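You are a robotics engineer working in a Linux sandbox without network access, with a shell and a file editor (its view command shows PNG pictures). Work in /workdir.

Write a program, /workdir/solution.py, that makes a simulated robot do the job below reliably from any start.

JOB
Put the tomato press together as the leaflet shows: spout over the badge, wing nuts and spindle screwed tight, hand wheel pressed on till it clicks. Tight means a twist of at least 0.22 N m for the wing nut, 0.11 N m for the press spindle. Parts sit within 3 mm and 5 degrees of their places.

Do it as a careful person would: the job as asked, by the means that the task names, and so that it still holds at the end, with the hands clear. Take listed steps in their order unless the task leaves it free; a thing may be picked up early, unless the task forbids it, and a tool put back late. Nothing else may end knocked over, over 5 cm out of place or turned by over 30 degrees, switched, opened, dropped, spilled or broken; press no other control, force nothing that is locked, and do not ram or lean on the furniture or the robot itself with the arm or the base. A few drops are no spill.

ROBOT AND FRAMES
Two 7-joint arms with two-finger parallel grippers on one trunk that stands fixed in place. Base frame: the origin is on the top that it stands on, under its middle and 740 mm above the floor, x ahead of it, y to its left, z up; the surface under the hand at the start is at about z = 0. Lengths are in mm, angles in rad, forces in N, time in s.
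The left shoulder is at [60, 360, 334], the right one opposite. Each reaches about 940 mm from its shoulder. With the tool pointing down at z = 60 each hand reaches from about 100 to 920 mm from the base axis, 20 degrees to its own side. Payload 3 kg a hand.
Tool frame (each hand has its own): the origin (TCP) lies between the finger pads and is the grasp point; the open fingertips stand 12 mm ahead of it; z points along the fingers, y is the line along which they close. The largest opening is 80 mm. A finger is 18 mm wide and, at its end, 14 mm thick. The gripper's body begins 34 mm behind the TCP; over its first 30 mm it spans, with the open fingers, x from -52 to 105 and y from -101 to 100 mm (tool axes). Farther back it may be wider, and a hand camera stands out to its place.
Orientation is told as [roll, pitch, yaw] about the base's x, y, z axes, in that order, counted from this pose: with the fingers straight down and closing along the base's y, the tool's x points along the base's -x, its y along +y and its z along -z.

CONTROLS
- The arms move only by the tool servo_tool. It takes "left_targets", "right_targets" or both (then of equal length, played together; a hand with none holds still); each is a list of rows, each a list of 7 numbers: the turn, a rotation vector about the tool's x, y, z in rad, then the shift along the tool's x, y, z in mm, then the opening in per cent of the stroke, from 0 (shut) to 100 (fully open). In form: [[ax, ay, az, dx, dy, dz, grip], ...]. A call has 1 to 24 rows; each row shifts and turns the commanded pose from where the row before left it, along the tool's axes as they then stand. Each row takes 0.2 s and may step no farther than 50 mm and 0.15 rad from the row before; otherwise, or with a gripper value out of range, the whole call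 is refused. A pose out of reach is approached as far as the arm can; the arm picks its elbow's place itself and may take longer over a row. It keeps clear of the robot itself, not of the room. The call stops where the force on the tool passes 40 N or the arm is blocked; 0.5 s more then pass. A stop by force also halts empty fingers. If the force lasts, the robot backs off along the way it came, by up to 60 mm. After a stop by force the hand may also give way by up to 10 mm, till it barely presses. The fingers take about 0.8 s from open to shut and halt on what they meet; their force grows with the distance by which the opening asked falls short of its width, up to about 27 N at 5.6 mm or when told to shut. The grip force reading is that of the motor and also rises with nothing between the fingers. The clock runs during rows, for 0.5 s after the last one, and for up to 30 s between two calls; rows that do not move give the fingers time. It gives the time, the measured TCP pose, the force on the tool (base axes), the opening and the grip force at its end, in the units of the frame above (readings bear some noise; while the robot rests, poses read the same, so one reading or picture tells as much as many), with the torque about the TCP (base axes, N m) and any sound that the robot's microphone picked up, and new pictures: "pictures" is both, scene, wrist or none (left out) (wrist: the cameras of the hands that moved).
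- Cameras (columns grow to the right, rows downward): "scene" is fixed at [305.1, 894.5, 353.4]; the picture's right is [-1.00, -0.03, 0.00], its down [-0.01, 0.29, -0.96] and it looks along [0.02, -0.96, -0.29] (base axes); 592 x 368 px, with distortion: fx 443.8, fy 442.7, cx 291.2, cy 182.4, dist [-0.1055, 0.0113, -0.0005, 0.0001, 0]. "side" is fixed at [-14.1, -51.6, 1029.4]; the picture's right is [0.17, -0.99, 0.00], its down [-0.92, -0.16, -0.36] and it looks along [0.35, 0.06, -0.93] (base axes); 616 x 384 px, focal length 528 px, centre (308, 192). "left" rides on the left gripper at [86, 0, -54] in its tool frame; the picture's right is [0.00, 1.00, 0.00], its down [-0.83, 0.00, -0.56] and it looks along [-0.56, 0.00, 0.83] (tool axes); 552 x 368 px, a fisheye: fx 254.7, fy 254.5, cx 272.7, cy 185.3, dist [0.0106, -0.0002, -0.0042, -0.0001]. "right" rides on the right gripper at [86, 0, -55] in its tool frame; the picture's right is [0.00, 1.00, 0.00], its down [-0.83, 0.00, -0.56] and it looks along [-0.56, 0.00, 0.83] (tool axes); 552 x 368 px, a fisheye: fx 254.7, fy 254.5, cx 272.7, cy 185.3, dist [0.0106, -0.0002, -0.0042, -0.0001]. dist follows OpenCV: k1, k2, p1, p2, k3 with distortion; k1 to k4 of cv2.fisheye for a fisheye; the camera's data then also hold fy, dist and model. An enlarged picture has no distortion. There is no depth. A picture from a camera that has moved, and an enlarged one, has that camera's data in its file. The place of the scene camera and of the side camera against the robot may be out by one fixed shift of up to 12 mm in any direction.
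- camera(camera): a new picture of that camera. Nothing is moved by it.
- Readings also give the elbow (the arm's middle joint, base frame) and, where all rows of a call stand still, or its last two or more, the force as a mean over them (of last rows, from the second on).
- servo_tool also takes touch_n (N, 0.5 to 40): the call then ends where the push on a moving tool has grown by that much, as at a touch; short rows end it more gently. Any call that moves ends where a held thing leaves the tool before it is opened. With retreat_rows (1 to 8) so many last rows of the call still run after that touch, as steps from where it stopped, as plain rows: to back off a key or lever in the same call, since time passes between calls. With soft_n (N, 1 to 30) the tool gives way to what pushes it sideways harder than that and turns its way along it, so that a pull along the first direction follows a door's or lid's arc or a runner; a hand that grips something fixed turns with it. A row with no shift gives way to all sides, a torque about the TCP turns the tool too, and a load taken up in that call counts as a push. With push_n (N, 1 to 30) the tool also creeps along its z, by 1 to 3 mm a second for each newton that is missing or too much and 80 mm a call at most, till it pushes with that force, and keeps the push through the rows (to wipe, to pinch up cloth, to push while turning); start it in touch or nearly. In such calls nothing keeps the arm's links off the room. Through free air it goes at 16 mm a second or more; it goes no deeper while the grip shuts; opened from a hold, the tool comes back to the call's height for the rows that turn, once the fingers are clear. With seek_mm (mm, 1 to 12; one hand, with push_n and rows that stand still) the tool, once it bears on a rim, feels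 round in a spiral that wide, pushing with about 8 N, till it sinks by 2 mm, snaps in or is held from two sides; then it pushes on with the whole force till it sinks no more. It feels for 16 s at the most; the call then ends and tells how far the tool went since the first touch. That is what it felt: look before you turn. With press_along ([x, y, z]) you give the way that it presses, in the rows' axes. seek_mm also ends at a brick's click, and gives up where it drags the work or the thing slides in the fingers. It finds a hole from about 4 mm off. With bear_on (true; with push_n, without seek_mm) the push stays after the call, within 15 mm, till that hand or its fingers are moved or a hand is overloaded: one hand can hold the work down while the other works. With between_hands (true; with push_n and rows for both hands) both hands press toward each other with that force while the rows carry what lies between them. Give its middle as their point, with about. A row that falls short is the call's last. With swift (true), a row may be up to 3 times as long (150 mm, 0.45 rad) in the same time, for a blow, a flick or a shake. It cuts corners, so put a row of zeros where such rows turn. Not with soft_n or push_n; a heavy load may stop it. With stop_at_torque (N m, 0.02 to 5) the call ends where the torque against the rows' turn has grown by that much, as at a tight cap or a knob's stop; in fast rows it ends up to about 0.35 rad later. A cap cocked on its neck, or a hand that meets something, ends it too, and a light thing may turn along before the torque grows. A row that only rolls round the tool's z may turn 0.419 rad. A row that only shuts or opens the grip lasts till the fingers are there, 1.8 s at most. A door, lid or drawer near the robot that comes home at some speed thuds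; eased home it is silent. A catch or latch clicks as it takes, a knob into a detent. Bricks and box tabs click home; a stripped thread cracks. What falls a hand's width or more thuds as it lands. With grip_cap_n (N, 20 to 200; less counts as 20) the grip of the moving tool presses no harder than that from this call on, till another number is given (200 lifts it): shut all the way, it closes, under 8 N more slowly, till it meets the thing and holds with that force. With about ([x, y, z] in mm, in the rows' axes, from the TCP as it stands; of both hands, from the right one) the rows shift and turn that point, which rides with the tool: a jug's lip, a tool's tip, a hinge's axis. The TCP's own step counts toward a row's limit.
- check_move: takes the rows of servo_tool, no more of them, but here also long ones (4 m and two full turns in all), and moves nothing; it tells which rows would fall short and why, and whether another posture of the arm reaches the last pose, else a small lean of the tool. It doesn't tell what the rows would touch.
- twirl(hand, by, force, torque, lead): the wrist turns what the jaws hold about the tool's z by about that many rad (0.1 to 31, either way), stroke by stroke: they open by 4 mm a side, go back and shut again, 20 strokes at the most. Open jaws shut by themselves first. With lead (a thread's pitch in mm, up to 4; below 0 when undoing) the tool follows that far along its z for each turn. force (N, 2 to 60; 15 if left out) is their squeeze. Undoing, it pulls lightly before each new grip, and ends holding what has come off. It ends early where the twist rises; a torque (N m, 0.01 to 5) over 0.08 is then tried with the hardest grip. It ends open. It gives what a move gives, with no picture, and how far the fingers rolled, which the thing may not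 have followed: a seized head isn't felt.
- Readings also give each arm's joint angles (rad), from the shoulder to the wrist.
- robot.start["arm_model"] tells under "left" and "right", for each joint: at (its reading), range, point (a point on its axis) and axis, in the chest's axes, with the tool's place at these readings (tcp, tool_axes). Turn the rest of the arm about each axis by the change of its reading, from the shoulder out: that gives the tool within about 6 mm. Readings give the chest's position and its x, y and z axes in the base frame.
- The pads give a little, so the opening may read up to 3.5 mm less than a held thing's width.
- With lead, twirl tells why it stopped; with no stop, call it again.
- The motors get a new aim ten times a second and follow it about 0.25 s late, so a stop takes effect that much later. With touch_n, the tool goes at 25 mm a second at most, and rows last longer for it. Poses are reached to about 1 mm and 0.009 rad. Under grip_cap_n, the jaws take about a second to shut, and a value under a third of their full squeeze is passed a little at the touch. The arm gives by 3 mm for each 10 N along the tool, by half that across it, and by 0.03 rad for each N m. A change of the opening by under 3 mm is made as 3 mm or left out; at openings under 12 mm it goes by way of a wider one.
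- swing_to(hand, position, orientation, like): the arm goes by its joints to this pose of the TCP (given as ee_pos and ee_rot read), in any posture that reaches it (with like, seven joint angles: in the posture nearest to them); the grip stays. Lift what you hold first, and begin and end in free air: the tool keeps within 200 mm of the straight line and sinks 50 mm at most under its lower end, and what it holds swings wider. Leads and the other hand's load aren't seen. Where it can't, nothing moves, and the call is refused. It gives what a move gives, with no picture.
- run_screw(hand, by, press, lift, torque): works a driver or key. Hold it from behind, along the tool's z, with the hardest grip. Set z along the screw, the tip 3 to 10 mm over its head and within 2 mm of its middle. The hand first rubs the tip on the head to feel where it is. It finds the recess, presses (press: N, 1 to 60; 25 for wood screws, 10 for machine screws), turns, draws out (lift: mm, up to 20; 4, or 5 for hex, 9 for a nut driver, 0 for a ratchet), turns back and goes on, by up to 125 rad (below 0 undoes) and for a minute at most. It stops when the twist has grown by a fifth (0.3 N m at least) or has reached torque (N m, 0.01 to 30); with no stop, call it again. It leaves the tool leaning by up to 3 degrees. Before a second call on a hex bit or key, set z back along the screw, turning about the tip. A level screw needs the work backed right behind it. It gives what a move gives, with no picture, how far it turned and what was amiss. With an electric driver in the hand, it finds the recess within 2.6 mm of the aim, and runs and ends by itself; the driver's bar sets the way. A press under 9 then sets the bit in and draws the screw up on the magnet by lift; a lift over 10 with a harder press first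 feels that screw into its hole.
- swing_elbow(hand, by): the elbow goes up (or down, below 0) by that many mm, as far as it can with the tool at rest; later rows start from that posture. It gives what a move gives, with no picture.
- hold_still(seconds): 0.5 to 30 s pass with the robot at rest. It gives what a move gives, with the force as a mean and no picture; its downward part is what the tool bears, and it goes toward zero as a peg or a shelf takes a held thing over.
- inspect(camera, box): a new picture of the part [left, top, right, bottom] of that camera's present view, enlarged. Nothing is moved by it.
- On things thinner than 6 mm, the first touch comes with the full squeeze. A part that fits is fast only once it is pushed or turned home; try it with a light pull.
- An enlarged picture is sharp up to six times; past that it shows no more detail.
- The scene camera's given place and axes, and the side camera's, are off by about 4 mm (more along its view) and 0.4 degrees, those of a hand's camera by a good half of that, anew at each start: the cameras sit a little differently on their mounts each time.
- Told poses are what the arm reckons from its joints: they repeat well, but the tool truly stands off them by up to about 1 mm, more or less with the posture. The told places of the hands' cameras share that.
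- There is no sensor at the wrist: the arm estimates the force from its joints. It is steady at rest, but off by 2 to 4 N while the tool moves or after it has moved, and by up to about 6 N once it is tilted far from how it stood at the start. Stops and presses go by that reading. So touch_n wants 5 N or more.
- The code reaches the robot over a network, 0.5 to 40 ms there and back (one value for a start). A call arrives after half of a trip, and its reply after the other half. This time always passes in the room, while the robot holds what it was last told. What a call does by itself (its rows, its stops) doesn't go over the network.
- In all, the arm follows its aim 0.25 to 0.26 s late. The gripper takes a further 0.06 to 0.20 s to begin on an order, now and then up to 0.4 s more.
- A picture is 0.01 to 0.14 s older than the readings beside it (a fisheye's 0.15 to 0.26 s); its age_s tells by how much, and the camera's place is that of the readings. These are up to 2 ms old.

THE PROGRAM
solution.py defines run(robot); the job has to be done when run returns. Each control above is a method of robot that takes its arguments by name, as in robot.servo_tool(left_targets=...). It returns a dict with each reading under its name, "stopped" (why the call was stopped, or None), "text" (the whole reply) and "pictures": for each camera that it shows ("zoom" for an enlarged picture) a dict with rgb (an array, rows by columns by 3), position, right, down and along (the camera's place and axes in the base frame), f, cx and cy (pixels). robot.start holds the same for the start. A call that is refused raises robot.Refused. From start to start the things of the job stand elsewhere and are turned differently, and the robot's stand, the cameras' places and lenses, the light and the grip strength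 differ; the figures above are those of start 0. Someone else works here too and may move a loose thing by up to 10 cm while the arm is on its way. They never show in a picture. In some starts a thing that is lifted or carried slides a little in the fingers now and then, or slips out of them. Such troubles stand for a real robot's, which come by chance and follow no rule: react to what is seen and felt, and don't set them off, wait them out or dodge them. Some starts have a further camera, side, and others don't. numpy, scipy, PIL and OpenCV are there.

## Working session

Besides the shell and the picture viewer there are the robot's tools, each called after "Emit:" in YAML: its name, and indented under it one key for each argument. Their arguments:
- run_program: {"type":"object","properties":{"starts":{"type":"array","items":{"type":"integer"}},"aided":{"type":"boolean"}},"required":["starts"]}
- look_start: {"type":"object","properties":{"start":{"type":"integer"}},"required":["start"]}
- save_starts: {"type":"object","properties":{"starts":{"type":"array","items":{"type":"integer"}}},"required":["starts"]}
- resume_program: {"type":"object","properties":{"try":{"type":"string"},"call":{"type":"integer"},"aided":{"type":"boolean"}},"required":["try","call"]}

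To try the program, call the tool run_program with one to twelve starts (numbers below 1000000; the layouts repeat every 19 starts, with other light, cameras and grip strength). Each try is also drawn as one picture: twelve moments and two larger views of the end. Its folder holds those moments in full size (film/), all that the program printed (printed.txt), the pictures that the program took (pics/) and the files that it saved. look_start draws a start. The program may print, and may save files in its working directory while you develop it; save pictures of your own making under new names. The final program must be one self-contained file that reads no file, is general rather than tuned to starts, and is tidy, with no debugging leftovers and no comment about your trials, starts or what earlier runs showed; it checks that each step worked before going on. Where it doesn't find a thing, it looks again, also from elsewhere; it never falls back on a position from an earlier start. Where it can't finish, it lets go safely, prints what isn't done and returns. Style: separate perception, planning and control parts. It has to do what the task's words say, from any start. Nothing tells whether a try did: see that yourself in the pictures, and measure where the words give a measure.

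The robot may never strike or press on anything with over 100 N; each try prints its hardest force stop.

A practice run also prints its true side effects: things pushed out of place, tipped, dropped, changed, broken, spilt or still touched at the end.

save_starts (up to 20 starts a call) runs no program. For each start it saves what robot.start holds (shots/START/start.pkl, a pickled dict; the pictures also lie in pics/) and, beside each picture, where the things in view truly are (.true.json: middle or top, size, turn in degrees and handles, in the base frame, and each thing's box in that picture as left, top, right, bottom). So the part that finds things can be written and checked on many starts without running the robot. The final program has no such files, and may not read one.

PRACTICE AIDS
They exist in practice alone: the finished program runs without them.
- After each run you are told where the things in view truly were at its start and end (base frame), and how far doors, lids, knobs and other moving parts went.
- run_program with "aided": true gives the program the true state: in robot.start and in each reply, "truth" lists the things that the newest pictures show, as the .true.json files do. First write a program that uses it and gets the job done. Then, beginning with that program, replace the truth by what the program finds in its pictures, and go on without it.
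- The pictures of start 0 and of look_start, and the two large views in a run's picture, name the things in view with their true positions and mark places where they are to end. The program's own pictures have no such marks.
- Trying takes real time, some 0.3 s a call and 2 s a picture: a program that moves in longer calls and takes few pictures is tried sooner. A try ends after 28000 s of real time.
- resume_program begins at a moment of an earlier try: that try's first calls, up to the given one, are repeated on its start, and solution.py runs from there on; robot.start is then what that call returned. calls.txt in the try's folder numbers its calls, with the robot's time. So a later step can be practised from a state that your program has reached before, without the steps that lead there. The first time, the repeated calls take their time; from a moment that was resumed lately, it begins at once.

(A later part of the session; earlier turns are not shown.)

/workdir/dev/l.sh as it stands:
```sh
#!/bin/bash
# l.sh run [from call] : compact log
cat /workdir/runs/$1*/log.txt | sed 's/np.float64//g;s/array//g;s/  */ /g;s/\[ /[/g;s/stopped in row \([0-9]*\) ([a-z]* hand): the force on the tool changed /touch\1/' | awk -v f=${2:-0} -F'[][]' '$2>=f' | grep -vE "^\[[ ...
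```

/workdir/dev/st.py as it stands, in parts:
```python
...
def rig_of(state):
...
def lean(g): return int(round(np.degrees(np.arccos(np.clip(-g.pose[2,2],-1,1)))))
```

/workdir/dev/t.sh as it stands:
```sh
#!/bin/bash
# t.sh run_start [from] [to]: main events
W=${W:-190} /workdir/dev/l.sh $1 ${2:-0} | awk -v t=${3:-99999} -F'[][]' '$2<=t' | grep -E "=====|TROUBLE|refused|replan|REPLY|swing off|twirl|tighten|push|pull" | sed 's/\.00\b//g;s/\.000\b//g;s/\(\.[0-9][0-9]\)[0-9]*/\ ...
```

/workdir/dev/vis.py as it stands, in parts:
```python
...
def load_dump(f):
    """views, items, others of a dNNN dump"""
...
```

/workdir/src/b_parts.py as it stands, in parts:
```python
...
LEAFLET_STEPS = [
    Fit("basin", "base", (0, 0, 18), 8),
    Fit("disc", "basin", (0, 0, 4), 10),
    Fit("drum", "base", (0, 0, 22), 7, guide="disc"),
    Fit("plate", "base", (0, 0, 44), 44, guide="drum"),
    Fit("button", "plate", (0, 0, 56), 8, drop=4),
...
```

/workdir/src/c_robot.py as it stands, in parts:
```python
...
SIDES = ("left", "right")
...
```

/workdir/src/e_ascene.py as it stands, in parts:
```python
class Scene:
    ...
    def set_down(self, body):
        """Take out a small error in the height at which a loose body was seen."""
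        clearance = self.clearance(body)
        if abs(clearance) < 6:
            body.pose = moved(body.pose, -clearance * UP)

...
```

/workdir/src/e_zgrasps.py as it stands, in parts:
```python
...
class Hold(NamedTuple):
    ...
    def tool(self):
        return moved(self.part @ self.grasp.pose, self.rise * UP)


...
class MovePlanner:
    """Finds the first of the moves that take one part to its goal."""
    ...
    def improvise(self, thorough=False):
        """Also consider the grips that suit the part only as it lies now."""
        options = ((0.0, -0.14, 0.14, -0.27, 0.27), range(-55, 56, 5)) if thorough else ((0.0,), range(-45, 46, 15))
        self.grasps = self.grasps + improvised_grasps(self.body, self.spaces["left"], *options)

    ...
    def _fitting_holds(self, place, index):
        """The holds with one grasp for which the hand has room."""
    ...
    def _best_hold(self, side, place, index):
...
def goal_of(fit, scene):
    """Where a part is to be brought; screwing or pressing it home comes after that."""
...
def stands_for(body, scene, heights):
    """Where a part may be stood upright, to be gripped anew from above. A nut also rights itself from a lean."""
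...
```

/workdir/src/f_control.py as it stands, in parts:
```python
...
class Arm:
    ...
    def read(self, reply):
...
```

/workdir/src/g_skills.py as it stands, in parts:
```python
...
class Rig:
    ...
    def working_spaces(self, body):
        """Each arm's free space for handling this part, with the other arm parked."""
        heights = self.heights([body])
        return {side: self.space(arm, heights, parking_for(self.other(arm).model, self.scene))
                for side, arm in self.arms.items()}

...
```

```bash
cd /workdir && ls runs/038_start46/state* | tail -2; ls runs/038_start46/d*nut* | head -20 | tr '\n' ' '; cat > dev/p8.py <<'E'
exec(open('/workdir/dev/st.py').read())
r,rig=rig_of('038_start46/'+sorted(glob.glob('runs/038_start46/state*'))[-1].split('/')[-1]);sc=rig.scene
views,items,others=load_dump(glob.glob('runs/038_start46/d*_735_nut.pkl')[0])
b=[b for b in sc.loose if b.kind=='nut'][0];b.pose=items[0][1];sc.set_down(b)
print(b.pose)
fit=LEAFLET_STEPS[len(sc.built)-1];goal=goal_of(fit,sc);sp=rig.working_spaces(b)
for th in (False,True):
    P=MovePlanner(b,sp);n=len(P.grasps);P.improvise(th)
    stands=stands_for(b,sc,sp['left'].heights)
    for i,g in enumerate(P.grasps):
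        if g.width<38 or not P._fitting_holds(P.start,i): continue
        h=P._fitting_holds(P.start,i)[0]
        print(i>=n,'lean',lean(g),'pitch %.0f roll %.0f'%(np.degrees(np.arccos(-h.tool[2,2])),np.degrees(np.arcsin(h.tool[2,1]))),'w%.1f c%.1f'%(g.width,g.cost),[s for s in SIDES if P._best_hold(s,P.start,i)],'stands fit',sum(bool(P._fitting_holds(s,i)) for s in stands),len(stands))
E
python3 dev/p8.py | cut -c1-150
```

```text
runs/038_start46/state_0572_nut.pkl
runs/038_start46/state_0683_nut.pkl
runs/038_start46/d083_582_nut.pkl runs/038_start46/d085_594_nut.pkl runs/038_start46/d088_605_nut.pkl runs/038_start46/d089_627_nut.pkl runs/038_start46/d091_639_nut.pkl runs/038_start46/d093_683_nut.pkl runs/038_start46/d095_700_nut.pkl runs/038_start46/d097_707_nut.pkl runs/038_start46/d098_711_nut.pkl runs/038_start46/d099_735_nut.pkl runs/038_start46/d101_751_nut.pkl runs/038_start46/d103_758_nut.pkl runs/038_start46/d104_763_nut.pkl runs/038_start46/d105_785_nut.pkl runs/038_start46/d107_800_nut.pkl runs/038_start46/d109_807_nut.pkl runs/038_start46/d110_812_nut.pkl runs/038_start46/d111_835_nut.pkl runs/038_start46/d113_849_nut.pkl runs/038_start46/d115_856_nut.pkl [[   0.00    0.01    1.00  295.45]
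 [   0.96   -0.27    0.00 -201.83]
 [   0.27    0.96   -0.01   16.11]
 [   0.00    0.00    0.00    1.00]]
True lean 136 pitch 45 roll 0 w40.7 c4.6 ['left'] stands fit 0 66
True lean 136 pitch 45 roll 0 w40.7 c4.9 ['left'] stands fit 0 66
True lean 121 pitch 30 roll -0 w40.7 c4.6 ['left'] stands fit 0 66
True lean 121 pitch 30 roll -0 w40.6 c5.1 ['left'] stands fit 0 66
True lean 121 pitch 30 roll 0 w40.7 c4.6 ['left'] stands fit 0 66
True lean 121 pitch 30 roll 0 w40.6 c5.1 ['left'] stands fit 0 66
True lean 106 pitch 15 roll -0 w40.7 c5.0 ['left', 'right'] stands fit 0 66
True lean 106 pitch 15 roll -0 w40.7 c5.2 ['left', 'right'] stands fit 0 66
True lean 106 pitch 15 roll 0 w40.7 c5.0 ['left', 'right'] stands fit 0 66
True lean 106 pitch 15 roll 0 w40.7 c5.2 ['left', 'right'] stands fit 0 66
True lean 91 pitch 0 roll -0 w40.7 c4.0 ['left', 'right'] stands fit 0 66
True lean 91 pitch 0 roll -0 w40.7 c4.2 ['left'] stands fit 0 66
True lean 91 pitch 0 roll 0 w40.7 c4.0 ['left', 'right'] stands fit 0 66
True lean 91 pitch 0 roll 0 w40.7 c4.2 ['left'] stands fit 0 66
True lean 76 pitch 15 roll -0 w40.7 c4.7 ['left', 'right'] stands fit 0 66
True lean 76 pitch 15 roll -0 w40.7 c5.0 ['left', 'right'] stands fit 0 66
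True lean 76 pitch 15 roll 0 w40.7 c4.7 ['left', 'right'] stands fit 0 66
True lean 76 pitch 15 roll 0 w40.7 c5.0 ['left', 'right'] stands fit 0 66
True lean 61 pitch 30 roll -0 w40.7 c4.5 ['left', 'right'] stands fit 0 66
True lean 61 pitch 30 roll 0 w40.7 c4.5 ['left', 'right'] stands fit 0 66
True lean 146 pitch 55 roll 0 w40.7 c4.5 ['left'] stands fit 0 66
True lean 146 pitch 55 roll 0 w40.7 c4.7 ['left'] stands fit 0 66
True lean 141 pitch 50 roll 0 w40.7 c5.0 ['left'] stands fit 0 66
True lean 141 pitch 50 roll 0 w40.7 c5.1 ['left'] stands fit 0 66
True lean 136 pitch 45 roll 0 w40.7 c4.6 ['left'] stands fit 0 66
True lean 136 pitch 45 roll 0 w40.7 c4.9 ['left'] stands fit 0 66
True lean 131 pitch 40 roll 0 w40.7 c4.5 ['left'] stands fit 0 66
True lean 131 pitch 40 roll 0 w40.7 c4.6 ['left'] stands fit 0 66
True lean 126 pitch 35 roll -0 w40.7 c4.6 [] stands fit 0 66
True lean 126 pitch 35 roll -0 w40.7 c4.9 [] stands fit 0 66
True lean 126 pitch 35 roll 0 w40.7 c4.6 ['left'] stands fit 0 66
True lean 126 pitch 35 roll 0 w40.7 c4.9 ['left'] stands fit 0 66
True lean 121 pitch 30 roll -0 w40.7 c4.6 ['left'] stands fit 0 66
True lean 121 pitch 30 roll -0 w40.6 c5.1 ['left'] stands fit 0 66
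True lean 121 pitch 30 roll 0 w40.7 c4.6 ['left'] stands fit 0 66
True lean 121 pitch 30 roll 0 w40.6 c5.1 ['left'] stands fit 0 66
True lean 116 pitch 25 roll -0 w40.7 c5.0 ['left'] stands fit 0 66
True lean 116 pitch 25 roll -0 w40.7 c5.3 ['left'] stands fit 0 66
True lean 116 pitch 25 roll 0 w40.7 c5.0 ['left'] stands fit 0 66
True lean 116 pitch 25 roll 0 w40.7 c5.3 ['left'] stands fit 0 66
True lean 111 pitch 20 roll -0 w40.7 c4.5 ['left'] stands fit 0 66
True lean 111 pitch 20 roll -0 w40.7 c4.8 ['left', 'right'] stands fit 0 66
True lean 111 pitch 20 roll 0 w40.7 c4.5 ['left', 'right'] stands fit 0 66
True lean 111 pitch 20 roll 0 w40.7 c4.8 ['left', 'right'] stands fit 0 66
True lean 106 pitch 15 roll -0 w40.7 c5.0 ['left', 'right'] stands fit 0 66
True lean 106 pitch 15 roll -0 w40.7 c5.2 ['left', 'right'] stands fit 0 66
True lean 106 pitch 15 roll 0 w40.7 c5.0 ['left', 'right'] stands fit 0 66
True lean 106 pitch 15 roll 0 w40.7 c5.2 ['left', 'right'] stands fit 0 66
True lean 101 pitch 10 roll -0 w40.7 c4.8 ['left'] stands fit 0 66
True lean 101 pitch 10 roll -0 w40.7 c5.0 ['left', 'right'] stands fit 0 66
True lean 101 pitch 10 roll 0 w40.7 c4.8 ['left', 'right'] stands fit 0 66
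True lean 101 pitch 10 roll 0 w40.7 c5.0 ['left', 'right'] stands fit 0 66
True lean 96 pitch 5 roll -0 w40.7 c4.6 ['left'] stands fit 0 66
True lean 96 pitch 5 roll -0 w40.7 c4.7 ['left'] stands fit 0 66
True lean 96 pitch 5 roll 0 w40.7 c4.6 ['left', 'right'] stands fit 0 66
True lean 96 pitch 5 roll 0 w40.7 c4.7 ['left'] stands fit 0 66
True lean 91 pitch 0 roll -0 w40.7 c4.0 ['left', 'right'] stands fit 0 66
True lean 91 pitch 0 roll -0 w40.7 c4.2 ['left'] stands fit 0 66
True lean 91 pitch 0 roll 0 w40.7 c4.0 ['left', 'right'] stands fit 0 66
True lean 91 pitch 0 roll 0 w40.7 c4.2 ['left'] stands fit 0 66
True lean 86 pitch 5 roll -0 w40.7 c4.1 ['left', 'right'] stands fit 0 66
True lean 86 pitch 5 roll -0 w40.7 c4.4 ['left', 'right'] stands fit 0 66
True lean 86 pitch 5 roll 0 w40.7 c4.1 ['left', 'right'] stands fit 0 66
True lean 86 pitch 5 roll 0 w40.7 c4.4 ['left', 'right'] stands fit 0 66
True lean 81 pitch 10 roll -0 w40.7 c4.4 ['left', 'right'] stands fit 0 66
True lean 81 pitch 10 roll -0 w40.7 c4.6 ['left', 'right'] stands fit 0 66
True lean 81 pitch 10 roll 0 w40.7 c4.4 ['left', 'right'] stands fit 0 66
True lean 81 pitch 10 roll 0 w40.7 c4.6 ['left', 'right'] stands fit 0 66
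True lean 76 pitch 15 roll -0 w40.7 c4.7 ['left', 'right'] stands fit 0 66
True lean 76 pitch 15 roll -0 w40.7 c5.0 ['left', 'right'] stands fit 0 66
True lean 76 pitch 15 roll 0 w40.7 c4.7 ['left', 'right'] stands fit 0 66
True lean 76 pitch 15 roll 0 w40.7 c5.0 ['left', 'right'] stands fit 0 66
True lean 71 pitch 20 roll -0 w40.7 c4.2 ['left', 'right'] stands fit 0 66
True lean 71 pitch 20 roll -0 w40.7 c5.4 ['left', 'right'] stands fit 0 66
True lean 71 pitch 20 roll 0 w40.7 c4.2 ['left', 'right'] stands fit 0 66
True lean 71 pitch 20 roll 0 w40.7 c5.4 ['left', 'right'] stands fit 0 66
True lean 66 pitch 25 roll -0 w40.7 c4.8 ['left', 'right'] stands fit 0 66
True lean 66 pitch 25 roll 0 w40.7 c4.8 ['left', 'right'] stands fit 0 66
True lean 61 pitch 30 roll -0 w40.7 c4.5 ['left', 'right'] stands fit 0 66
True lean 61 pitch 30 roll 0 w40.7 c4.5 ['left', 'right'] stands fit 0 66
True lean 56 pitch 35 roll -0 w40.7 c5.2 ['left', 'right'] stands fit 0 66
True lean 145 pitch 55 roll 0 w40.8 c5.2 ['left', 'right'] stands fit 0 66
True lean 140 pitch 50 roll 0 w40.8 c5.3 ['left', 'right'] stands fit 0 66
True lean 135 pitch 45 roll 0 w40.8 c5.2 ['left'] stands fit 0 66
True lean 130 pitch 40 roll 0 w40.8 c5.3 ['left'] stands fit 0 66
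True lean 125 pitch 35 roll -0 w40.8 c5.1 ['left'] stands fit 0 66
True lean 125 pitch 35 roll 0 w40.8 c5.1 ['left'] stands fit 0 66
True lean 120 pitch 30 roll -0 w40.8 c5.4 ['left'] stands fit 0 66
True lean 120 pitch 30 roll 0 w40.8 c5.4 ['left'] stands fit 0 66
True lean 115 pitch 25 roll -0 w40.8 c5.4 ['left'] stands fit 0 66
True lean 115 pitch 25 roll 0 w40.8 c5.4 ['left', 'right'] stands fit 0 66
True lean 110 pitch 20 roll -0 w40.8 c5.1 ['left'] stands fit 0 66
True lean 110 pitch 20 roll 0 w40.8 c5.1 ['left', 'right'] stands fit 0 66
True lean 105 pitch 15 roll -0 w40.8 c5.3 ['left', 'right'] stands fit 0 66
True lean 105 pitch 15 roll 0 w40.8 c5.3 ['left', 'right'] stands fit 0 66
True lean 100 pitch 10 roll -0 w40.8 c5.1 ['left'] stands fit 0 66
True lean 100 pitch 10 roll -0 w40.8 c5.4 ['left'] stands fit 0 66
True lean 100 pitch 10 roll 0 w40.8 c5.1 ['left', 'right'] stands fit 0 66
True lean 100 pitch 10 roll 0 w40.8 c5.4 ['left', 'right'] stands fit 0 66
True lean 96 pitch 5 roll -0 w40.8 c4.8 ['left'] stands fit 0 66
True lean 96 pitch 5 roll -0 w40.8 c4.9 ['left'] stands fit 0 66
True lean 96 pitch 5 roll 0 w40.8 c4.8 ['left'] stands fit 0 66
True lean 96 pitch 5 roll 0 w40.8 c4.9 ['left', 'right'] stands fit 0 66
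True lean 91 pitch 0 roll -0 w40.8 c4.0 ['left', 'right'] stands fit 0 66
True lean 91 pitch 0 roll -0 w40.8 c4.2 ['left', 'right'] stands fit 0 66
True lean 91 pitch 0 roll 0 w40.8 c4.0 ['left', 'right'] stands fit 0 66
True lean 91 pitch 0 roll 0 w40.8 c4.2 ['left'] stands fit 0 66
True lean 86 pitch 5 roll -0 w40.8 c4.2 ['left', 'right'] stands fit 0 66
True lean 86 pitch 5 roll -0 w40.8 c4.8 ['left', 'right'] stands fit 0 66
True lean 86 pitch 5 roll 0 w40.8 c4.2 ['left', 'right'] stands fit 4 66
True lean 86 pitch 5 roll 0 w40.8 c4.8 ['left', 'right'] stands fit 5 66
True lean 81 pitch 10 roll -0 w40.8 c4.4 ['left', 'right'] stands fit 0 66
True lean 81 pitch 10 roll -0 w40.8 c5.3 ['left', 'right'] stands fit 0 66
True lean 81 pitch 10 roll 0 w40.8 c4.4 ['left', 'right'] stands fit 16 66
True lean 81 pitch 10 roll 0 w40.8 c5.3 ['left', 'right'] stands fit 17 66
True lean 76 pitch 15 roll -0 w40.8 c4.6 ['left', 'right'] stands fit 0 66
True lean 76 pitch 15 roll -0 w40.8 c4.6 ['left', 'right'] stands fit 19 66
True lean 71 pitch 20 roll -0 w40.8 c4.5 ['left', 'right'] stands fit 0 66
True lean 71 pitch 20 roll -0 w40.8 c4.5 ['left', 'right'] stands fit 19 66
True lean 66 pitch 25 roll -0 w40.8 c4.7 ['left', 'right'] stands fit 0 66
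True lean 66 pitch 25 roll -0 w40.8 c4.7 ['left', 'right'] stands fit 20 66
True lean 61 pitch 30 roll -0 w40.8 c5.1 ['left', 'right'] stands fit 10 66
True lean 61 pitch 30 roll -0 w40.8 c5.1 ['left', 'right'] stands fit 21 66
True lean 145 pitch 55 roll 0 w40.8 c5.1 ['left'] stands fit 0 66
True lean 140 pitch 50 roll 0 w40.8 c5.0 [] stands fit 0 66
True lean 135 pitch 45 roll 0 w40.8 c5.2 [] stands fit 0 66
True lean 130 pitch 40 roll 0 w40.8 c4.9 [] stands fit 0 66
True lean 125 pitch 35 roll -0 w40.8 c4.9 [] stands fit 0 66
True lean 125 pitch 35 roll 0 w40.8 c4.9 ['left'] stands fit 0 66
True lean 120 pitch 30 roll -0 w40.8 c5.0 ['left'] stands fit 0 66
True lean 120 pitch 30 roll -0 w40.8 c5.4 ['left'] stands fit 0 66
True lean 120 pitch 30 roll 0 w40.8 c5.0 ['left'] stands fit 0 66
True lean 120 pitch 30 roll 0 w40.8 c5.4 ['left'] stands fit 0 66
True lean 115 pitch 25 roll -0 w40.8 c5.0 ['left'] stands fit 0 66
True lean 115 pitch 25 roll 0 w40.8 c5.0 ['left'] stands fit 0 66
True lean 110 pitch 20 roll -0 w40.8 c4.8 ['left'] stands fit 0 66
True lean 110 pitch 20 roll 0 w40.8 c4.8 ['left'] stands fit 0 66
True lean 105 pitch 15 roll -0 w40.8 c4.9 ['left', 'right'] stands fit 0 66
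True lean 105 pitch 15 roll 0 w40.8 c4.9 ['left', 'right'] stands fit 0 66
True lean 100 pitch 10 roll -0 w40.8 c4.7 ['left', 'right'] stands fit 0 66
True lean 100 pitch 10 roll -0 w40.8 c5.2 ['left', 'right'] stands fit 0 66
True lean 100 pitch 10 roll 0 w40.8 c4.7 ['left', 'right'] stands fit 0 66
True lean 100 pitch 10 roll 0 w40.8 c5.2 ['left', 'right'] stands fit 0 66
True lean 96 pitch 5 roll -0 w40.8 c4.6 ['left', 'right'] stands fit 0 66
True lean 96 pitch 5 roll -0 w40.8 c4.6 ['left'] stands fit 0 66
True lean 96 pitch 5 roll 0 w40.8 c4.6 ['left', 'right'] stands fit 0 66
True lean 96 pitch 5 roll 0 w40.8 c4.6 ['left'] stands fit 0 66
True lean 91 pitch 0 roll -0 w40.8 c4.0 ['left', 'right'] stands fit 0 66
True lean 91 pitch 0 roll -0 w40.8 c4.2 ['left'] stands fit 0 66
True lean 91 pitch 0 roll 0 w40.8 c4.0 ['left', 'right'] stands fit 0 66
True lean 91 pitch 0 roll 0 w40.8 c4.2 ['left'] stands fit 0 66
True lean 86 pitch 5 roll -0 w40.8 c4.4 ['left', 'right'] stands fit 0 66
True lean 86 pitch 5 roll -0 w40.8 c4.9 ['left', 'right'] stands fit 0 66
True lean 86 pitch 5 roll 0 w40.8 c4.4 ['left', 'right'] stands fit 0 66
True lean 86 pitch 5 roll 0 w40.8 c4.9 ['left', 'right'] stands fit 0 66
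True lean 81 pitch 10 roll -0 w40.8 c4.6 ['left', 'right'] stands fit 0 66
True lean 81 pitch 10 roll -0 w40.8 c5.1 ['left', 'right'] stands fit 0 66
True lean 81 pitch 10 roll 0 w40.8 c4.6 ['left', 'right'] stands fit 0 66
True lean 81 pitch 10 roll 0 w40.8 c5.1 ['left', 'right'] stands fit 0 66
True lean 76 pitch 15 roll -0 w40.8 c4.8 ['left', 'right'] stands fit 0 66
True lean 76 pitch 15 roll 0 w40.8 c4.8 ['left', 'right'] stands fit 0 66
True lean 71 pitch 20 roll -0 w40.8 c4.7 ['left', 'right'] stands fit 0 66
True lean 71 pitch 20 roll -0 w40.8 c5.3 ['left', 'right'] stands fit 0 66
True lean 71 pitch 20 roll 0 w40.8 c4.7 ['left', 'right'] stands fit 0 66
True lean 71 pitch 20 roll 0 w40.8 c5.3 ['left', 'right'] stands fit 0 66
True lean 66 pitch 25 roll -0 w40.8 c4.9 ['left', 'right'] stands fit 0 66
True lean 66 pitch 25 roll -0 w40.7 c5.3 ['left', 'right'] stands fit 0 66
True lean 66 pitch 25 roll 0 w40.8 c4.9 ['left', 'right'] stands fit 0 66
True lean 66 pitch 25 roll 0 w40.7 c5.3 ['left', 'right'] stands fit 0 66
True lean 61 pitch 30 roll -0 w40.8 c5.0 ['left', 'right'] stands fit 0 66
True lean 61 pitch 30 roll 0 w40.8 c5.0 ['left', 'right'] stands fit 0 66
True lean 56 pitch 35 roll -0 w40.6 c5.6 ['left', 'right'] stands fit 0 66
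True lean 143 pitch 55 roll 0 w40.4 c6.2 ['left', 'right'] stands fit 0 66
True lean 138 pitch 50 roll 0 w40.4 c6.2 ['right'] stands fit 0 66
True lean 133 pitch 45 roll 0 w40.4 c5.8 ['right'] stands fit 0 66
True lean 129 pitch 40 roll 0 w40.4 c6.1 ['right'] stands fit 0 66
True lean 124 pitch 35 roll 0 w40.4 c6.1 ['right'] stands fit 0 66
True lean 119 pitch 30 roll -0 w40.4 c6.2 ['left', 'right'] stands fit 0 66
True lean 119 pitch 30 roll 0 w40.4 c6.2 ['left', 'right'] stands fit 0 66
True lean 100 pitch 10 roll -0 w40.4 c5.8 ['left', 'right'] stands fit 0 66
True lean 100 pitch 10 roll 0 w40.4 c5.8 ['left', 'right'] stands fit 0 66
True lean 95 pitch 5 roll -0 w40.4 c5.3 ['left'] stands fit 0 66
True lean 95 pitch 5 roll -0 w40.4 c5.4 ['left', 'right'] stands fit 0 66
True lean 95 pitch 5 roll 0 w40.4 c5.3 ['left'] stands fit 0 66
True lean 95 pitch 5 roll 0 w40.4 c5.4 ['left'] stands fit 0 66
True lean 91 pitch 0 roll -0 w40.4 c4.4 ['left', 'right'] stands fit 0 66
True lean 91 pitch 0 roll -0 w40.4 c4.7 ['left', 'right'] stands fit 0 66
True lean 91 pitch 0 roll 0 w40.4 c4.4 ['left'] stands fit 0 66
True lean 91 pitch 0 roll 0 w40.4 c4.7 ['left'] stands fit 0 66
True lean 86 pitch 5 roll -0 w40.4 c4.7 ['left', 'right'] stands fit 0 66
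True lean 86 pitch 5 roll -0 w40.4 c5.3 ['left', 'right'] stands fit 0 66
True lean 86 pitch 5 roll 0 w40.4 c4.7 ['left', 'right'] stands fit 0 66
True lean 86 pitch 5 roll 0 w40.4 c5.3 ['left', 'right'] stands fit 5 66
True lean 81 pitch 10 roll -0 w40.4 c5.0 ['left', 'right'] stands fit 0 66
True lean 81 pitch 10 roll -0 w40.4 c5.9 ['left', 'right'] stands fit 0 66
True lean 81 pitch 10 roll 0 w40.4 c5.0 ['left', 'right'] stands fit 1 66
True lean 81 pitch 10 roll 0 w40.4 c5.9 ['left', 'right'] stands fit 17 66
True lean 76 pitch 15 roll -0 w40.4 c5.3 ['left', 'right'] stands fit 0 66
True lean 76 pitch 15 roll -0 w40.4 c5.3 ['left', 'right'] stands fit 0 66
True lean 71 pitch 20 roll -0 w40.4 c4.9 ['left', 'right'] stands fit 0 66
True lean 71 pitch 20 roll -0 w40.4 c4.9 ['left', 'right'] stands fit 2 66
True lean 67 pitch 25 roll -0 w40.4 c5.5 ['left', 'right'] stands fit 0 66
True lean 67 pitch 25 roll -0 w40.4 c5.5 ['left', 'right'] stands fit 6 66
True lean 143 pitch 55 roll 0 w40.4 c5.4 [] stands fit 0 66
True lean 138 pitch 50 roll 0 w40.4 c5.8 [] stands fit 0 66
True lean 134 pitch 45 roll 0 w40.4 c5.4 [] stands fit 0 66
True lean 129 pitch 40 roll 0 w40.4 c5.5 [] stands fit 0 66
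True lean 124 pitch 35 roll 0 w40.4 c5.4 [] stands fit 0 66
True lean 124 pitch 35 roll 0 w40.4 c5.4 [] stands fit 0 66
True lean 119 pitch 30 roll 0 w40.4 c5.3 ['left'] stands fit 0 66
True lean 119 pitch 30 roll 0 w40.4 c5.3 ['left'] stands fit 0 66
True lean 115 pitch 25 roll 0 w40.4 c5.6 ['left'] stands fit 0 66
True lean 115 pitch 25 roll 0 w40.4 c5.6 ['left'] stands fit 0 66
True lean 110 pitch 20 roll 0 w40.4 c5.1 ['left'] stands fit 0 66
True lean 110 pitch 20 roll 0 w40.4 c5.1 ['left'] stands fit 0 66
True lean 105 pitch 15 roll 0 w40.4 c5.4 ['left', 'right'] stands fit 0 66
True lean 105 pitch 15 roll 0 w40.4 c5.4 ['left', 'right'] stands fit 0 66
True lean 100 pitch 10 roll 0 w40.4 c5.1 ['left', 'right'] stands fit 0 66
True lean 100 pitch 10 roll 0 w40.4 c5.4 ['left', 'right'] stands fit 0 66
True lean 100 pitch 10 roll 0 w40.4 c5.1 ['left', 'right'] stands fit 0 66
True lean 100 pitch 10 roll 0 w40.4 c5.4 ['left', 'right'] stands fit 0 66
True lean 95 pitch 5 roll 0 w40.4 c4.8 ['left', 'right'] stands fit 0 66
True lean 95 pitch 5 roll 0 w40.4 c4.9 ['left'] stands fit 0 66
True lean 95 pitch 5 roll 0 w40.4 c4.8 ['left', 'right'] stands fit 0 66
True lean 95 pitch 5 roll 0 w40.4 c4.9 ['left'] stands fit 0 66
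True lean 91 pitch 0 roll 0 w40.4 c4.4 ['left', 'right'] stands fit 0 66
True lean 91 pitch 0 roll 0 w40.4 c4.6 ['left'] stands fit 0 66
True lean 91 pitch 0 roll 0 w40.4 c4.4 ['left', 'right'] stands fit 0 66
True lean 91 pitch 0 roll 0 w40.4 c4.6 ['left'] stands fit 0 66
True lean 86 pitch 5 roll 0 w40.4 c4.9 ['left', 'right'] stands fit 0 66
True lean 86 pitch 5 roll 0 w40.4 c5.4 ['left', 'right'] stands fit 0 66
True lean 86 pitch 5 roll 0 w40.4 c4.9 ['left', 'right'] stands fit 0 66
True lean 86 pitch 5 roll 0 w40.4 c5.4 ['left', 'right'] stands fit 0 66
True lean 81 pitch 10 roll 0 w40.4 c5.4 ['left', 'right'] stands fit 0 66
True lean 81 pitch 10 roll 0 w40.4 c5.4 ['left', 'right'] stands fit 0 66
True lean 71 pitch 20 roll 0 w40.4 c5.8 ['left', 'right'] stands fit 0 66
True lean 71 pitch 20 roll -0 w40.4 c5.8 ['left', 'right'] stands fit 0 66
True lean 67 pitch 25 roll 0 w40.4 c5.7 ['left', 'right'] stands fit 0 66
True lean 67 pitch 25 roll -0 w40.4 c5.7 ['left', 'right'] stands fit 0 66
True lean 89 pitch 5 roll 5 w40.9 c5.2 ['left', 'right'] stands fit 0 66
True lean 89 pitch 5 roll 5 w40.9 c5.3 ['left', 'right'] stands fit 0 66
True lean 89 pitch 5 roll -5 w40.9 c5.2 ['left', 'right'] stands fit 0 66
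True lean 89 pitch 5 roll -5 w40.9 c5.3 ['left', 'right'] stands fit 0 66
```

```bash
cd /workdir && for s in 57 55; do echo == $s; W=170 dev/t.sh 038_start$s 0 | cut -c1-170 | awk 'NR<60'; done
```

```text
== 57
[56] ===== basin left [401.07 362.56 21] 0.25 10 1.06 [312.20 -16.02 18] 0 22 22 0
[101] ===== disc left [256.67 367.57 18.85] 30.00 23.60 5.62 [350 335.86 8] 0 35.60 35.60 0
[132] ===== disc right [350 335.86 19.15] 0.25 23.60 1.65 [312.48 -14.71 21.73] 0 35.60 35.60 0
[160] REPLY ['heard: thud']
[160] TROUBLE the disc slipped out of the fingers
[191] ===== disc right [350.55 286.95 18.85] 0.25 23.60 1.31 [312.51 -15.38 22.10] 0 35.60 35.60 0
[243] ===== drum left [395.58 152.35 41] 0.25 3 0.13 [312.72 -13.26 21.47] 0 15 15 0
[263] TROUBLE the drum slipped out of the fingers
[294] ===== drum left [422.12 153.57 41] 0.25 3 0.11 [313.77 -14.93 22] 0 15 15 0
[315] ===== drum left held 0.68 4.60 0.11 [313.77 -14.93 22] 0 4.60 16.60 0
[350] ===== plate right [269.63 212.73 40] 0.25 23.60 0.73 [315.27 -16.45 43.94] 0 35.60 35.60 0
[405] ===== button left [262.63 -240.08 14.90] 0.25 24 1.00 [312.58 -17.09 99.41] 0 36 36 0
[453] ===== sleeve left [361.05 -149.58 63] 0.25 20 1.45 [232.92 -29.85 17.21] 0 32 32 0
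[474] ===== sleeve left held 0.74 19.20 1.20 [232.92 -29.85 17.21] 0 19.20 31.20 0
[485] ===== sleeve left held 0.46 19.20 1.18 [231.16 -30.20 18.04] 0 19.20 31.20 0
[512] ===== sleeve right [361.04 -204.54 63] 0.25 20 2.06 [393.82 -2.45 16.60] 0 32 32 0
[561] ===== crossbar right [430.97 -249.69 20] 0.25 32 0.28 [313.86 -15.32 127.57] 0 44 44 0
[611] ===== washer left [270.59 -144.38 17.50] 0.25 22 1.69 [233.37 -30.44 141.43] 0 34 34 5
[622] replan [4 -0.48 0] 0.01
[622] ===== washer left [270.67 -194.29 17.50] 0.25 22 1.86 [233.37 -30.44 141.43] 0 34 34 5
[633] replan [3.68 -1.21 0] 0.01
[633] ===== washer left [274.35 -195.50 17.50] 0.25 22 1.87 [233.37 -30.44 141.43] 0 34 34 5
[673] ===== washer left [274.60 -144.86 17.50] 0.25 22 1.92 [392.09 -1.84 141.92] 0 34 34 2.50
[713] ===== washer right [393.84 -1.85 144.58] 0.25 22 0.99 [395.10 -1.86 141.06] 0 34 34 0
[755] ===== washer right [392.86 0.12 145.17] 0.25 22 0.54 [393.62 -1.20 141.19] 0 34 34 0
[767] TROUBLE the fingers met something on their way to the washer
[806] ===== nut right [235.12 -293.34 16.05] 89.78 10.54 2.60 [305 -260.01 15.97] 1.57 22.54 22.54 0
[831] ===== nut right held 89.76 11.40 0.35 [305 -260.01 15.97] 1.57 11.40 23.40 0
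[843] ===== nut right [210.87 -334.92 7.89] 90 10.50 4.41 [429.60 -249.61 15.97] 1.57 22.50 22.50 0
[849] TROUBLE the right hand did not get where it was sent (out of reach)
[881] ===== nut left [304.76 -245.05 15.19] 103.17 41.27 3.28 [429.60 -159.71 15.97] 1.57 53.27 53.27 0
[918] ===== nut right [210.63 -335.06 7.90] 90 10.50 4.46 [305 -260.11 15.97] 1.57 22.50 22.50 0
[927] TROUBLE the right hand did not get where it was sent (out of reach)
[959] ===== nut right [210.71 -335.34 8.03] 90 10.50 4.60 [305 -260.34 15.97] 1.57 22.50 22.50 0
[966] TROUBLE the right hand did not get where it was sent (out of reach)
[998] ===== nut right [210.66 -335.34 7.97] 90 10.50 4.58 [305 -260.41 15.97] 1.57 22.50 22.50 0
[1005] TROUBLE the right hand did not get where it was sent (out of reach)
[1037] ===== nut right [210.42 -335.34 7.89] 90 10.50 4.61 [305 -260.38 15.97] 1.57 22.50 22.50 0
[1043] TROUBLE the right hand did not get where it was sent (out of reach)
[1075] ===== nut right [210.74 -335.01 7.89] 90 10.50 4.43 [305 -260.25 15.97] 1.57 22.50 22.50 0
[1082] TROUBLE the right hand did not get where it was sent (out of reach)
[1114] ===== nut right [210.66 -335.18 7.90] 90 10.50 4.45 [305 -260.26 15.97] 1.57 22.50 22.50 0
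[1121] TROUBLE the right hand did not get where it was sent (out of reach)
[1153] ===== nut right [210.86 -335.22 7.90] 90 10.50 4.44 [305 -260.35 15.97] 1.57 22.50 22.50 0
[1160] TROUBLE the right hand did not get where it was sent (out of reach)
[1192] ===== nut right [210.63 -335.02 7.94] 90 10.50 4.42 [305 -260.24 15.97] 1.57 22.50 22.50 0
[1199] TROUBLE the right hand did not get where it was sent (out of reach)
== 55
[56] ===== basin left [452.63 459.23 21] 0.25 10 0.84 [326.71 112.48 18] 0 22 22 0
[105] ===== disc left [257.12 464.26 18.85] 45.00 23.60 3.14 [326.72 110.82 21.63] 0 35.60 35.60 0
[163] ===== drum left [415.33 305.22 41] 0.25 3 0.33 [326.24 112.19 21.21] 0 15 15 0
[186] ===== drum left held 0.60 4.40 0.14 [326.24 112.19 21.21] 0 4.40 16.40 0
[212] ===== plate right [270.12 310.19 40] 15.00 23.60 1.30 [329.02 111.75 43.57] 0 35.60 35.60 0
[272] ===== button left [251.36 -245.02 14.90] 0.25 24 1.46 [327.60 111.39 99.02] 0 36 36 0
[306] ===== button left held 0.40 24.30 0.96 [327.60 111.63 100.09] 0 24.30 36.30 2
[334] ===== sleeve right [366.25 -52.26 63] 0.25 20 1.45 [328.82 194.64 17.49] 0 32 32 0
[386] ===== sleeve left [359.54 -107.11 63] 0.25 20 1.25 [325.28 29.46 17.67] 0 32 32 0
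[443] ===== washer right [277.16 -36.48 17.50] 0.25 22 1.37 [485 -239.41 0] 0 34 34 0
[478] ===== nut right [352.43 -14.86 8.97] 69.11 41.22 6.53 [474.60 -239.41 7.97] 1.57 53.22 53.22 0
[498] ===== nut right held 66.39 41.40 0.34 [474.60 -239.41 7.97] 1.57 41.40 53.40 0
[498] TROUBLE the right arm finds no way to where it is needed
[498] TROUBLE the right arm finds no way to where it is needed
[498] TROUBLE the right arm finds no way to where it is needed
[498] TROUBLE the right arm finds no way to where it is needed
[498] TROUBLE the right arm finds no way to where it is needed
[498] TROUBLE the right arm finds no way to where it is needed
[498] TROUBLE the right arm finds no way to where it is needed
[498] TROUBLE the right arm finds no way to where it is needed
[498] TROUBLE the right arm finds no way to where it is needed
[498] ===== nut right held 66.39 41.40 0.34 [474.60 -239.41 7.97] 1.57 41.40 53.40 0
```

```bash
cd /workdir && W=150 dev/l.sh 038_start57 561 | awk -F'[][]' '$2<=806' | grep -vE "settle|TRUTH press (base|leaf)" | sed 's/\.00\b//g;s/\(\.[0-9][0-9]\)[0-9]*/\1/g' | cut -c1-130
```

```text
[561] press [313.86 -15.32 -0.43] -2.94 moved [1.21 -0.68 -0.66] 0.67
[561] examine sleeve [394.10 -0.11 73.01] 0.00 moved [0.74 -0.39 -0.23] 0.69
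[561] CHECK sleeve [0.41 0.59 0.43] -2.05 0.44
[561] ===== crossbar right [430.97 -249.69 20] 0.25 32 0.28 [313.86 -15.32 127.57] 0.00 44.00 44.00 0.00
[572] examine crossbar [431.06 -248.37 19.29] 0.00 moved [0.09 1.32 -0.71] 0.83
[575] down False [0.24 0.57 -0.10] [-0.40 0.40 -0.90]
[576] grounded True [0.34 0.57 -1.80] [1.10 1.10 0.30]
[577] TRUTH press crossbar 431.00 -250.00 20.00 -90.00 0
[577] TRUTH washer 274.00 -145.00 18.00 0 0
[577] TRUTH washer 274.00 -195.00 18.00 0 0
[577] TRUTH wing nut 235.00 -294.00 16.00 -136.00 90
[577] TRUTH press spindle 329.00 -187.00 20.00 -71.00 90
[577] TRUTH hand wheel 369.00 -374.00 22.00 0 0
[577] TRUTH white peg board 345.00 -250.00 21.00 0 0
[577] shut 32.00 [1.50 -1.40 1]
[578] TRUTH press crossbar 432.00 -250.00 32.00 -90.00 0
[579] TRUTH press crossbar 431.00 -251.00 66.00 -90.00 0
[580] TRUTH press crossbar 431.00 -250.00 65.00 -90.00 0
[581] grip crossbar 32.00 [0.01 -0.74 0.68] [-0 -0 -0] 0.80
[582] TRUTH press crossbar 430.00 -252.00 196.00 -90.00 0
[583] TRUTH press crossbar 312.00 -15.00 189.00 -169.00 0
[584] TRUTH press crossbar 289.00 -55.00 189.00 -169.00 0
[585] TRUTH press crossbar 289.00 -54.00 189.00 -169.00 0
[588] TRUTH press crossbar 311.00 -16.00 189.00 -169.00 0
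[589] TRUTH press crossbar 242.00 25.00 190.00 -169.00 0
[590] TRUTH press crossbar 243.00 25.00 190.00 -169.00 0
[593] TRUTH press crossbar 311.00 -16.00 190.00 -169.00 0
[593] press [313.16 -16.50 -0.98] -2.97 moved [-0.70 -1.18 -0.55] 0.58
[593] support base [312.52 -15.65 -0.26] moved [-0.64 0.85 0.72] 0.64
[595] grip crossbar 32.00 [0.03 -0.16 1.01] [-0 -0 -0] 0.80
[596] TRUTH press crossbar 311.00 -16.00 174.00 -170.00 0
[598] TRUTH press crossbar 311.00 -15.00 163.00 -170.00 0
[599] TRUTH press crossbar 311.00 -16.00 145.00 -170.00 0
[600] TRUTH press crossbar 311.00 -16.00 140.00 -170.00 0
[600] touch 2.15 [0.40 0 -1.90]
[600] inserted [0.39 0.24 -0.85] [0.40 0 -1.90] [-0.03 0.12 0.05]
[601] TRUTH press crossbar 311.00 -15.00 140.00 -170.00 0
[601] open 43.90 [0.70 -0.80 0.10]
[611] press [314.08 -16.01 -2.57] -2.96 moved [1.56 -0.36 -2.31] 0.67
[611] examine crossbar [311.76 -15.32 139.23] 0.00 moved [-0.76 0.33 -0.51] 0.78
[611] CHECK crossbar [2.15 -1.09 1.79] -3.13 1.79
[611] ===== washer left [270.59 -144.38 17.50] 0.25 22 1.69 [233.37 -30.44 141.43] 0.00 34.00 34.00 5
[622] examine washer [274.60 -144.86 16.95] 0.00 moved [4 -0.48 -0.55] 0.86
[622] replan [4 -0.48 0] 0.01
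[622] ===== washer left [270.67 -194.29 17.50] 0.25 22 1.86 [233.37 -30.44 141.43] 0.00 34.00 34.00 5
[633] examine washer [274.35 -195.50 16.86] 0.00 moved [3.68 -1.21 -0.64] 0.76
[633] replan [3.68 -1.21 0] 0.01
[633] ===== washer left [274.35 -195.50 17.50] 0.25 22 1.87 [233.37 -30.44 141.43] 0.00 34.00 34.00 5
[643] examine washer [274.18 -194.42 17.01] 0.00 moved [-0.17 1.08 -0.49] 0.85
[645] down False [0.12 -0.18 0.20] [-0.80 -1.60 0.90]
[646] TRUTH washer 274.00 -194.00 18.00 0 0
[646] shut 19.20 [-0.60 -1.80 1]
[647] TRUTH washer 274.00 -194.00 30.00 0 0
[648] TRUTH washer 275.00 -194.00 62.00 0 0
[650] grip washer 19.20 [0.10 -0.93 1.15] [0.01 -0.02 0] 0.80
[651] TRUTH washer 274.00 -195.00 192.00 0 1
[652] TRUTH washer 234.00 -29.00 193.00 0 1
[653] TRUTH washer 164.00 11.00 192.00 0 1
[654] TRUTH washer 165.00 11.00 192.00 0 1
[656] TRUTH washer 234.00 -30.00 193.00 0 1
[658] press [311.89 -16.02 -1.74] -2.96 moved [-2.19 -0.01 0.83] 0.57
[658] support base [312.28 -15.55 -0.24] moved [0.39 0.48 1.50] 0.77
[660] grip washer 19.20 [0.02 -1.03 0.80] [0 -0.01 0] 0.76
[661] TRUTH washer 230.00 -30.00 162.00 0 1
[662] TRUTH washer 231.00 -30.00 162.00 0 1
[663] TRUTH washer 231.00 -31.00 153.00 0 1
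[664] TRUTH washer 231.00 -31.00 150.00 0 1
[664] inserted [0.42 -0.74 4.63] [-0.10 -1.30 0.60] [0.05 0.12 0.16]
[665] TRUTH washer 231.00 -31.00 146.00 0 0
[665] open 34.30 [-0.30 -1.50 0.60]
[673] press [311.37 -16.28 -2.08] -2.96 moved [-0.91 -0.74 -1.84] 0.63
[673] examine washer [231.96 -31.01 145.34] 0.00 moved [0.39 -0.99 0.07] 0.83
[673] CHECK washer [-1.25 0.50 1.93] -0.50 1.91
[673] ===== washer left [274.60 -144.86 17.50] 0.25 22 1.92 [392.09 -1.84 141.92] 0.00 34.00 34.00 2.50
[682] examine washer [274.80 -145.39 17.58] 0.00 moved [0.20 -0.53 0.08] 0.87
[685] down False [-0.10 -0.11 -0.30] [-0.40 -2.20 0.30]
[686] TRUTH washer 275.00 -146.00 18.00 0 0
[686] shut 20.80 [-0.80 -1.80 -0.50]
[687] TRUTH washer 275.00 -145.00 30.00 0 0
[688] TRUTH washer 274.00 -145.00 63.00 0 0
[690] grip washer 20.80 [-0 -0.86 -0.05] [0 -0 0] 0.83
[691] TRUTH washer 275.00 -146.00 194.00 0 0
[692] TRUTH washer 341.00 -77.00 192.00 0 0
[693] TRUTH washer 392.00 -1.00 191.00 0 0
[694] TRUTH washer 472.00 -1.00 192.00 0 0
[697] TRUTH washer 391.00 -1.00 191.00 0 0
[699] press [314.20 -16.09 -2.15] -2.96 moved [2.82 0.19 -0.06] 0.76
[699] support base [313.38 -16.39 -1.33] moved [-0.82 -0.30 0.82] 0.76
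[701] grip washer 20.80 [0.08 -0.10 0.59] [-0.01 -0.02 -0] 0.81
[702] TRUTH washer 393.00 -1.00 162.00 0 1
[703] TRUTH washer 393.00 -1.00 151.00 0 1
[704] TRUTH washer 393.00 -1.00 147.00 0 1
[704] inserted [0.02 -0.26 2.44] [-1.60 -1 -0.20] [0.10 -0.11 0.14]
[705] TRUTH washer 393.00 -1.00 146.00 0 0
[705] open 33.80 [-1.50 -1 0]
[713] press [314.33 -16 -2.94] -2.96 moved [0.95 0.39 -1.61] 0.77
[713] examine washer [393.84 -1.85 144.58] 0.00 moved [-0.20 -0.21 0.41] 0.88
[713] CHECK washer [1.23 -0.23 2.01] 2.96 2.01
[713] ===== washer right [393.84 -1.85 144.58] 0.25 22 0.99 [395.10 -1.86 141.06] 0.00 34.00 34.00 0.00
[724] press [315.98 -15.75 -1.78] -2.96 moved [1.65 0.25 1.15] 0.51
[724] examine washer [393.36 -1.62 145.05] 0.00 moved [-0.48 0.23 0.47] 0.80
[726] TRUTH press crossbar 312.00 -15.00 140.00 -170.00 0
[726] TRUTH washer 232.00 -31.00 146.00 0 0
[726] down False [-0.06 0.82 1.61] [-0.90 -2.20 3.90]
[727] grounded True [0.04 0.92 1.61] [0.60 -0.20 -0.40]
[728] shut 20.80 [0.30 -0.20 -1]
[729] TRUTH washer 392.00 -1.00 158.00 0 0
[730] TRUTH washer 392.00 -1.00 189.00 0 0
[731] TRUTH washer 393.00 -1.00 190.00 0 0
[732] grip washer 20.80 [0.02 -0.16 -1.55] [-0 -0.01 -0] 0.83
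[733] TRUTH washer 394.00 -2.00 188.00 0 0
[734] TRUTH washer 435.00 67.00 188.00 0 0
[738] TRUTH washer 395.00 -2.00 189.00 0 0
[739] press [314.58 -15.93 -2.36] -2.96 moved [-1.41 -0.19 -0.58] 0.61
[739] support base [312.73 -15 -0.79] moved [-1.85 0.93 1.57] 0.76
[741] grip washer 19.50 [-0.03 -0.12 -1.82] [0 -0.01 -0] 0.83
[742] TRUTH washer 391.00 -1.00 161.00 0 0
[744] TRUTH washer 392.00 -1.00 150.00 0 0
[745] TRUTH washer 392.00 -1.00 149.00 0 0
[746] TRUTH washer 392.00 -1.00 146.00 0 0
[746] inserted [0.63 0.40 1.15] [2.30 -1.70 4.70] [0.13 0.12 0.07]
[747] open 33.50 [1.20 -0.20 0]
[755] press [313.14 -16.94 -2.81] -2.94 moved [0.42 -1.94 -2.03] 0.57
[755] examine washer [392.86 0.12 145.17] 0.00 moved [1.12 0.65 1.61] 0.82
[755] CHECK washer [0.48 -1.43 2.48] -2.19 2.48
[755] ===== washer right [392.86 0.12 145.17] 0.25 22 0.54 [393.62 -1.20 141.19] 0.00 34.00 34.00 0.00
[765] press [313.84 -15.96 -2.09] -2.96 moved [0.70 0.98 0.73] 0.62
[765] examine washer [392.44 -0.37 145.19] 0.00 moved [-0.42 -0.49 0.03] 0.84
[767] TRUTH press crossbar 312.00 -16.00 140.00 -170.00 0
[767] down True [0.56 0.67 5.38] [-0.40 -1 0.50]
[767] TROUBLE the fingers met something on their way to the washer
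[798] spindle [((0.63), ([330, -186, 18]), 89), ((0.25), ([434, 587, 8]), 104)]
[798] nut [((0.66), ([235, -293, 14]), 90), ((0.64), ([211, -335, 6]), 93), ((0.27), ([226, -328, 10]), 180)]
[806] press [313.27 -17.49 -1.76] -2.95 moved [0.39 -1.57 -1.76] 0.76
[806] examine washer [392.62 -1.89 144.19] 0.00 moved [0 -1.14 0.78] 0.78
[806] CHECK washer [1.13 -0.63 0.45] -2.18 0.45
[806] ===== nut right [235.12 -293.34 16.05] 89.78 10.54 2.60 [305 -260.01 15.97] 1.57 22.54 22.54 0.00
```

```bash
cd /workdir && awk '$1>=843 && $1<=850 || $1>=959 && $1<=967' runs/038_start57/moves.txt | sed 's/  */ /g' | cut -c1-210; echo; awk '$1>=490' runs/038_start55/moves.txt | sed 's/  */ /g' | cut -c1-180
```

```text
843 servo r 2 [ 304.20 -254.70 77.40] [-0.01 0.50 0.00] [0.22 0.04 0.12 2.82 0.21 0.77 0.14] [ 0.90 -1.20 -2.00] 23.4 
844 servo r 1 [ 304.50 -254.70 77.20] [-0.00 0.50 0.00] [0.22 0.04 0.12 2.81 0.21 0.77 0.14] [ 0.90 -1.00 -1.90] 23.4 
845 servo r 4 [ 304.90 -255.80 206.80] [-0.00 0.49 0.00] [ 0.21 -0.38 0.11 2.78 0.18 1.22 0.19] [ 0.40 -0.10 -1.40] 23.4 
846 swing r 0 [ 373.40 -194.10 154.80] [ 0.20 0.41 -0.68] [ 0.00 -0.18 0.37 2.79 0.83 0.74 0.40] [-0.80 -0.90 -0.20] 23.4 
847 swing r 0 [ 402.30 -238.00 102.40] [ 0.14 0.38 -1.59] [0.04 0.01 0.38 2.80 1.47 0.27 0.61] [ 0.00 -0.60 -0.80] 23.4 
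848 swing r 0 [ 208.00 -339.70 67.30] [ 0.05 -0.26 -2.98] [-0.56 0.38 0.95 2.84 2.42 -0.45 0.93] [ 0.90 -0.50 0.30] 23.4 
849 servo r 3 [ 201.50 -344.10 67.00] [ 0.04 -0.26 -2.97] [-0.56 0.37 0.95 2.86 2.42 -0.44 0.93] [ 1.50 -0.10 -0.80] 23.4 
850 servo r 1 [ 201.50 -344.00 66.90] [ 0.04 -0.26 -2.97] [-0.56 0.37 0.95 2.86 2.42 -0.44 0.93] [ 1.50 -0.30 -0.80] 79.6 
960 swing l 0 [361.20 350.30 425.00] [0.09 0.08 0.33] [-0.23 -0.77 0.22 2.48 0.08 1.52 0.23] [-0.90 -2.50 -1.70] 80.1 
961 swing l 0 [323.70 540.90 485.80] [-0.00 -0.00 0.60] [-0.59 -0.75 -0.00 2.35 -0.00 1.54 0.00] [-0.30 -2.50 -0.20] 80.1 
962 servo r 1 [ 379.70 -360.00 485.80] [-0.00 -0.00 0.00] [ 0.00 -0.75 0.00 2.35 -0.00 1.54 -0.00] [ 0.90 0.40 -1.30] 22.1 
963 swing r 0 [ 507.20 -228.00 337.80] [ 0.52 0.17 -0.65] [-0.15 -0.37 0.29 2.52 0.80 0.87 0.34] [-0.60 -0.70 -1.50] 22.1 
964 swing r 0 [ 479.80 -278.50 145.70] [ 0.25 0.45 -1.88] [-0.23 0.00 0.53 2.68 1.60 0.20 0.68] [ 0.10 -0.50 -2.00] 22.1 
965 swing r 0 [ 207.80 -339.60 67.50] [ 0.10 -0.26 -3.00] [-0.46 0.37 0.90 2.84 2.41 -0.46 1.02] [ 1.20 0.30 -0.30] 22.1 
966 servo r 3 [ 201.50 -343.40 67.20] [ 0.09 -0.26 -2.99] [-0.46 0.35 0.90 2.86 2.41 -0.44 1.01] [ 1.80 0.40 -0.60] 22.1 
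967 servo r 1 [ 201.40 -343.30 67.10] [ 0.09 -0.26 -2.99] [-0.46 0.35 0.90 2.86 2.41 -0.44 1.01] [0.90 0.70 0.10] 79.8 

490 servo r 4 [352.20 -16.50 167.60] [ 0.00 0.26 -1.61] [ 0.47 -0.04 0.42 2.67 0.53 0.34 2.01] [1.60 1.40 1.60] 53.1 
491 servo r 5 [352.40 -16.30 45.10] [ 0.03 0.26 -1.61] [ 0.51 0.40 0.44 2.58 0.84 -0.05 1.68] [-0.10 1.30 3.00] 53.1 
492 servo r 11 [353.10 -16.50 23.30] [ 0.03 0.26 -1.62] [ 0.46 0.49 0.49 2.55 0.84 -0.12 1.65] [0.40 2.00 2.70] 53.1 {'touch_n': 8.0} 
493 servo r 8 [353.30 -16.40 23.00] [ 0.03 0.26 -1.62] [ 0.46 0.50 0.49 2.55 0.84 -0.12 1.65] [-0.20 1.70 2.60] 53.1 {'touch_n': 6.0} stopped in row 3 (right hand): the force on th
494 servo r 6 [353.30 -16.30 23.20] [ 0.03 0.26 -1.61] [ 0.49 0.49 0.46 2.55 0.84 -0.11 1.65] [-0.10 1.40 1.30] 40.4 
495 servo r 4 [353.00 -16.50 34.80] [ 0.03 0.25 -1.61] [ 0.52 0.44 0.43 2.56 0.84 -0.07 1.67] [-0.10 2.50 0.40] 40.4 
496 servo r 7 [353.30 -18.10 167.80] [ 0.03 0.25 -1.61] [ 0.75 -0.04 0.13 2.68 0.45 0.30 2.09] [ 0.30 1.60 -0.70] 40.4 
```

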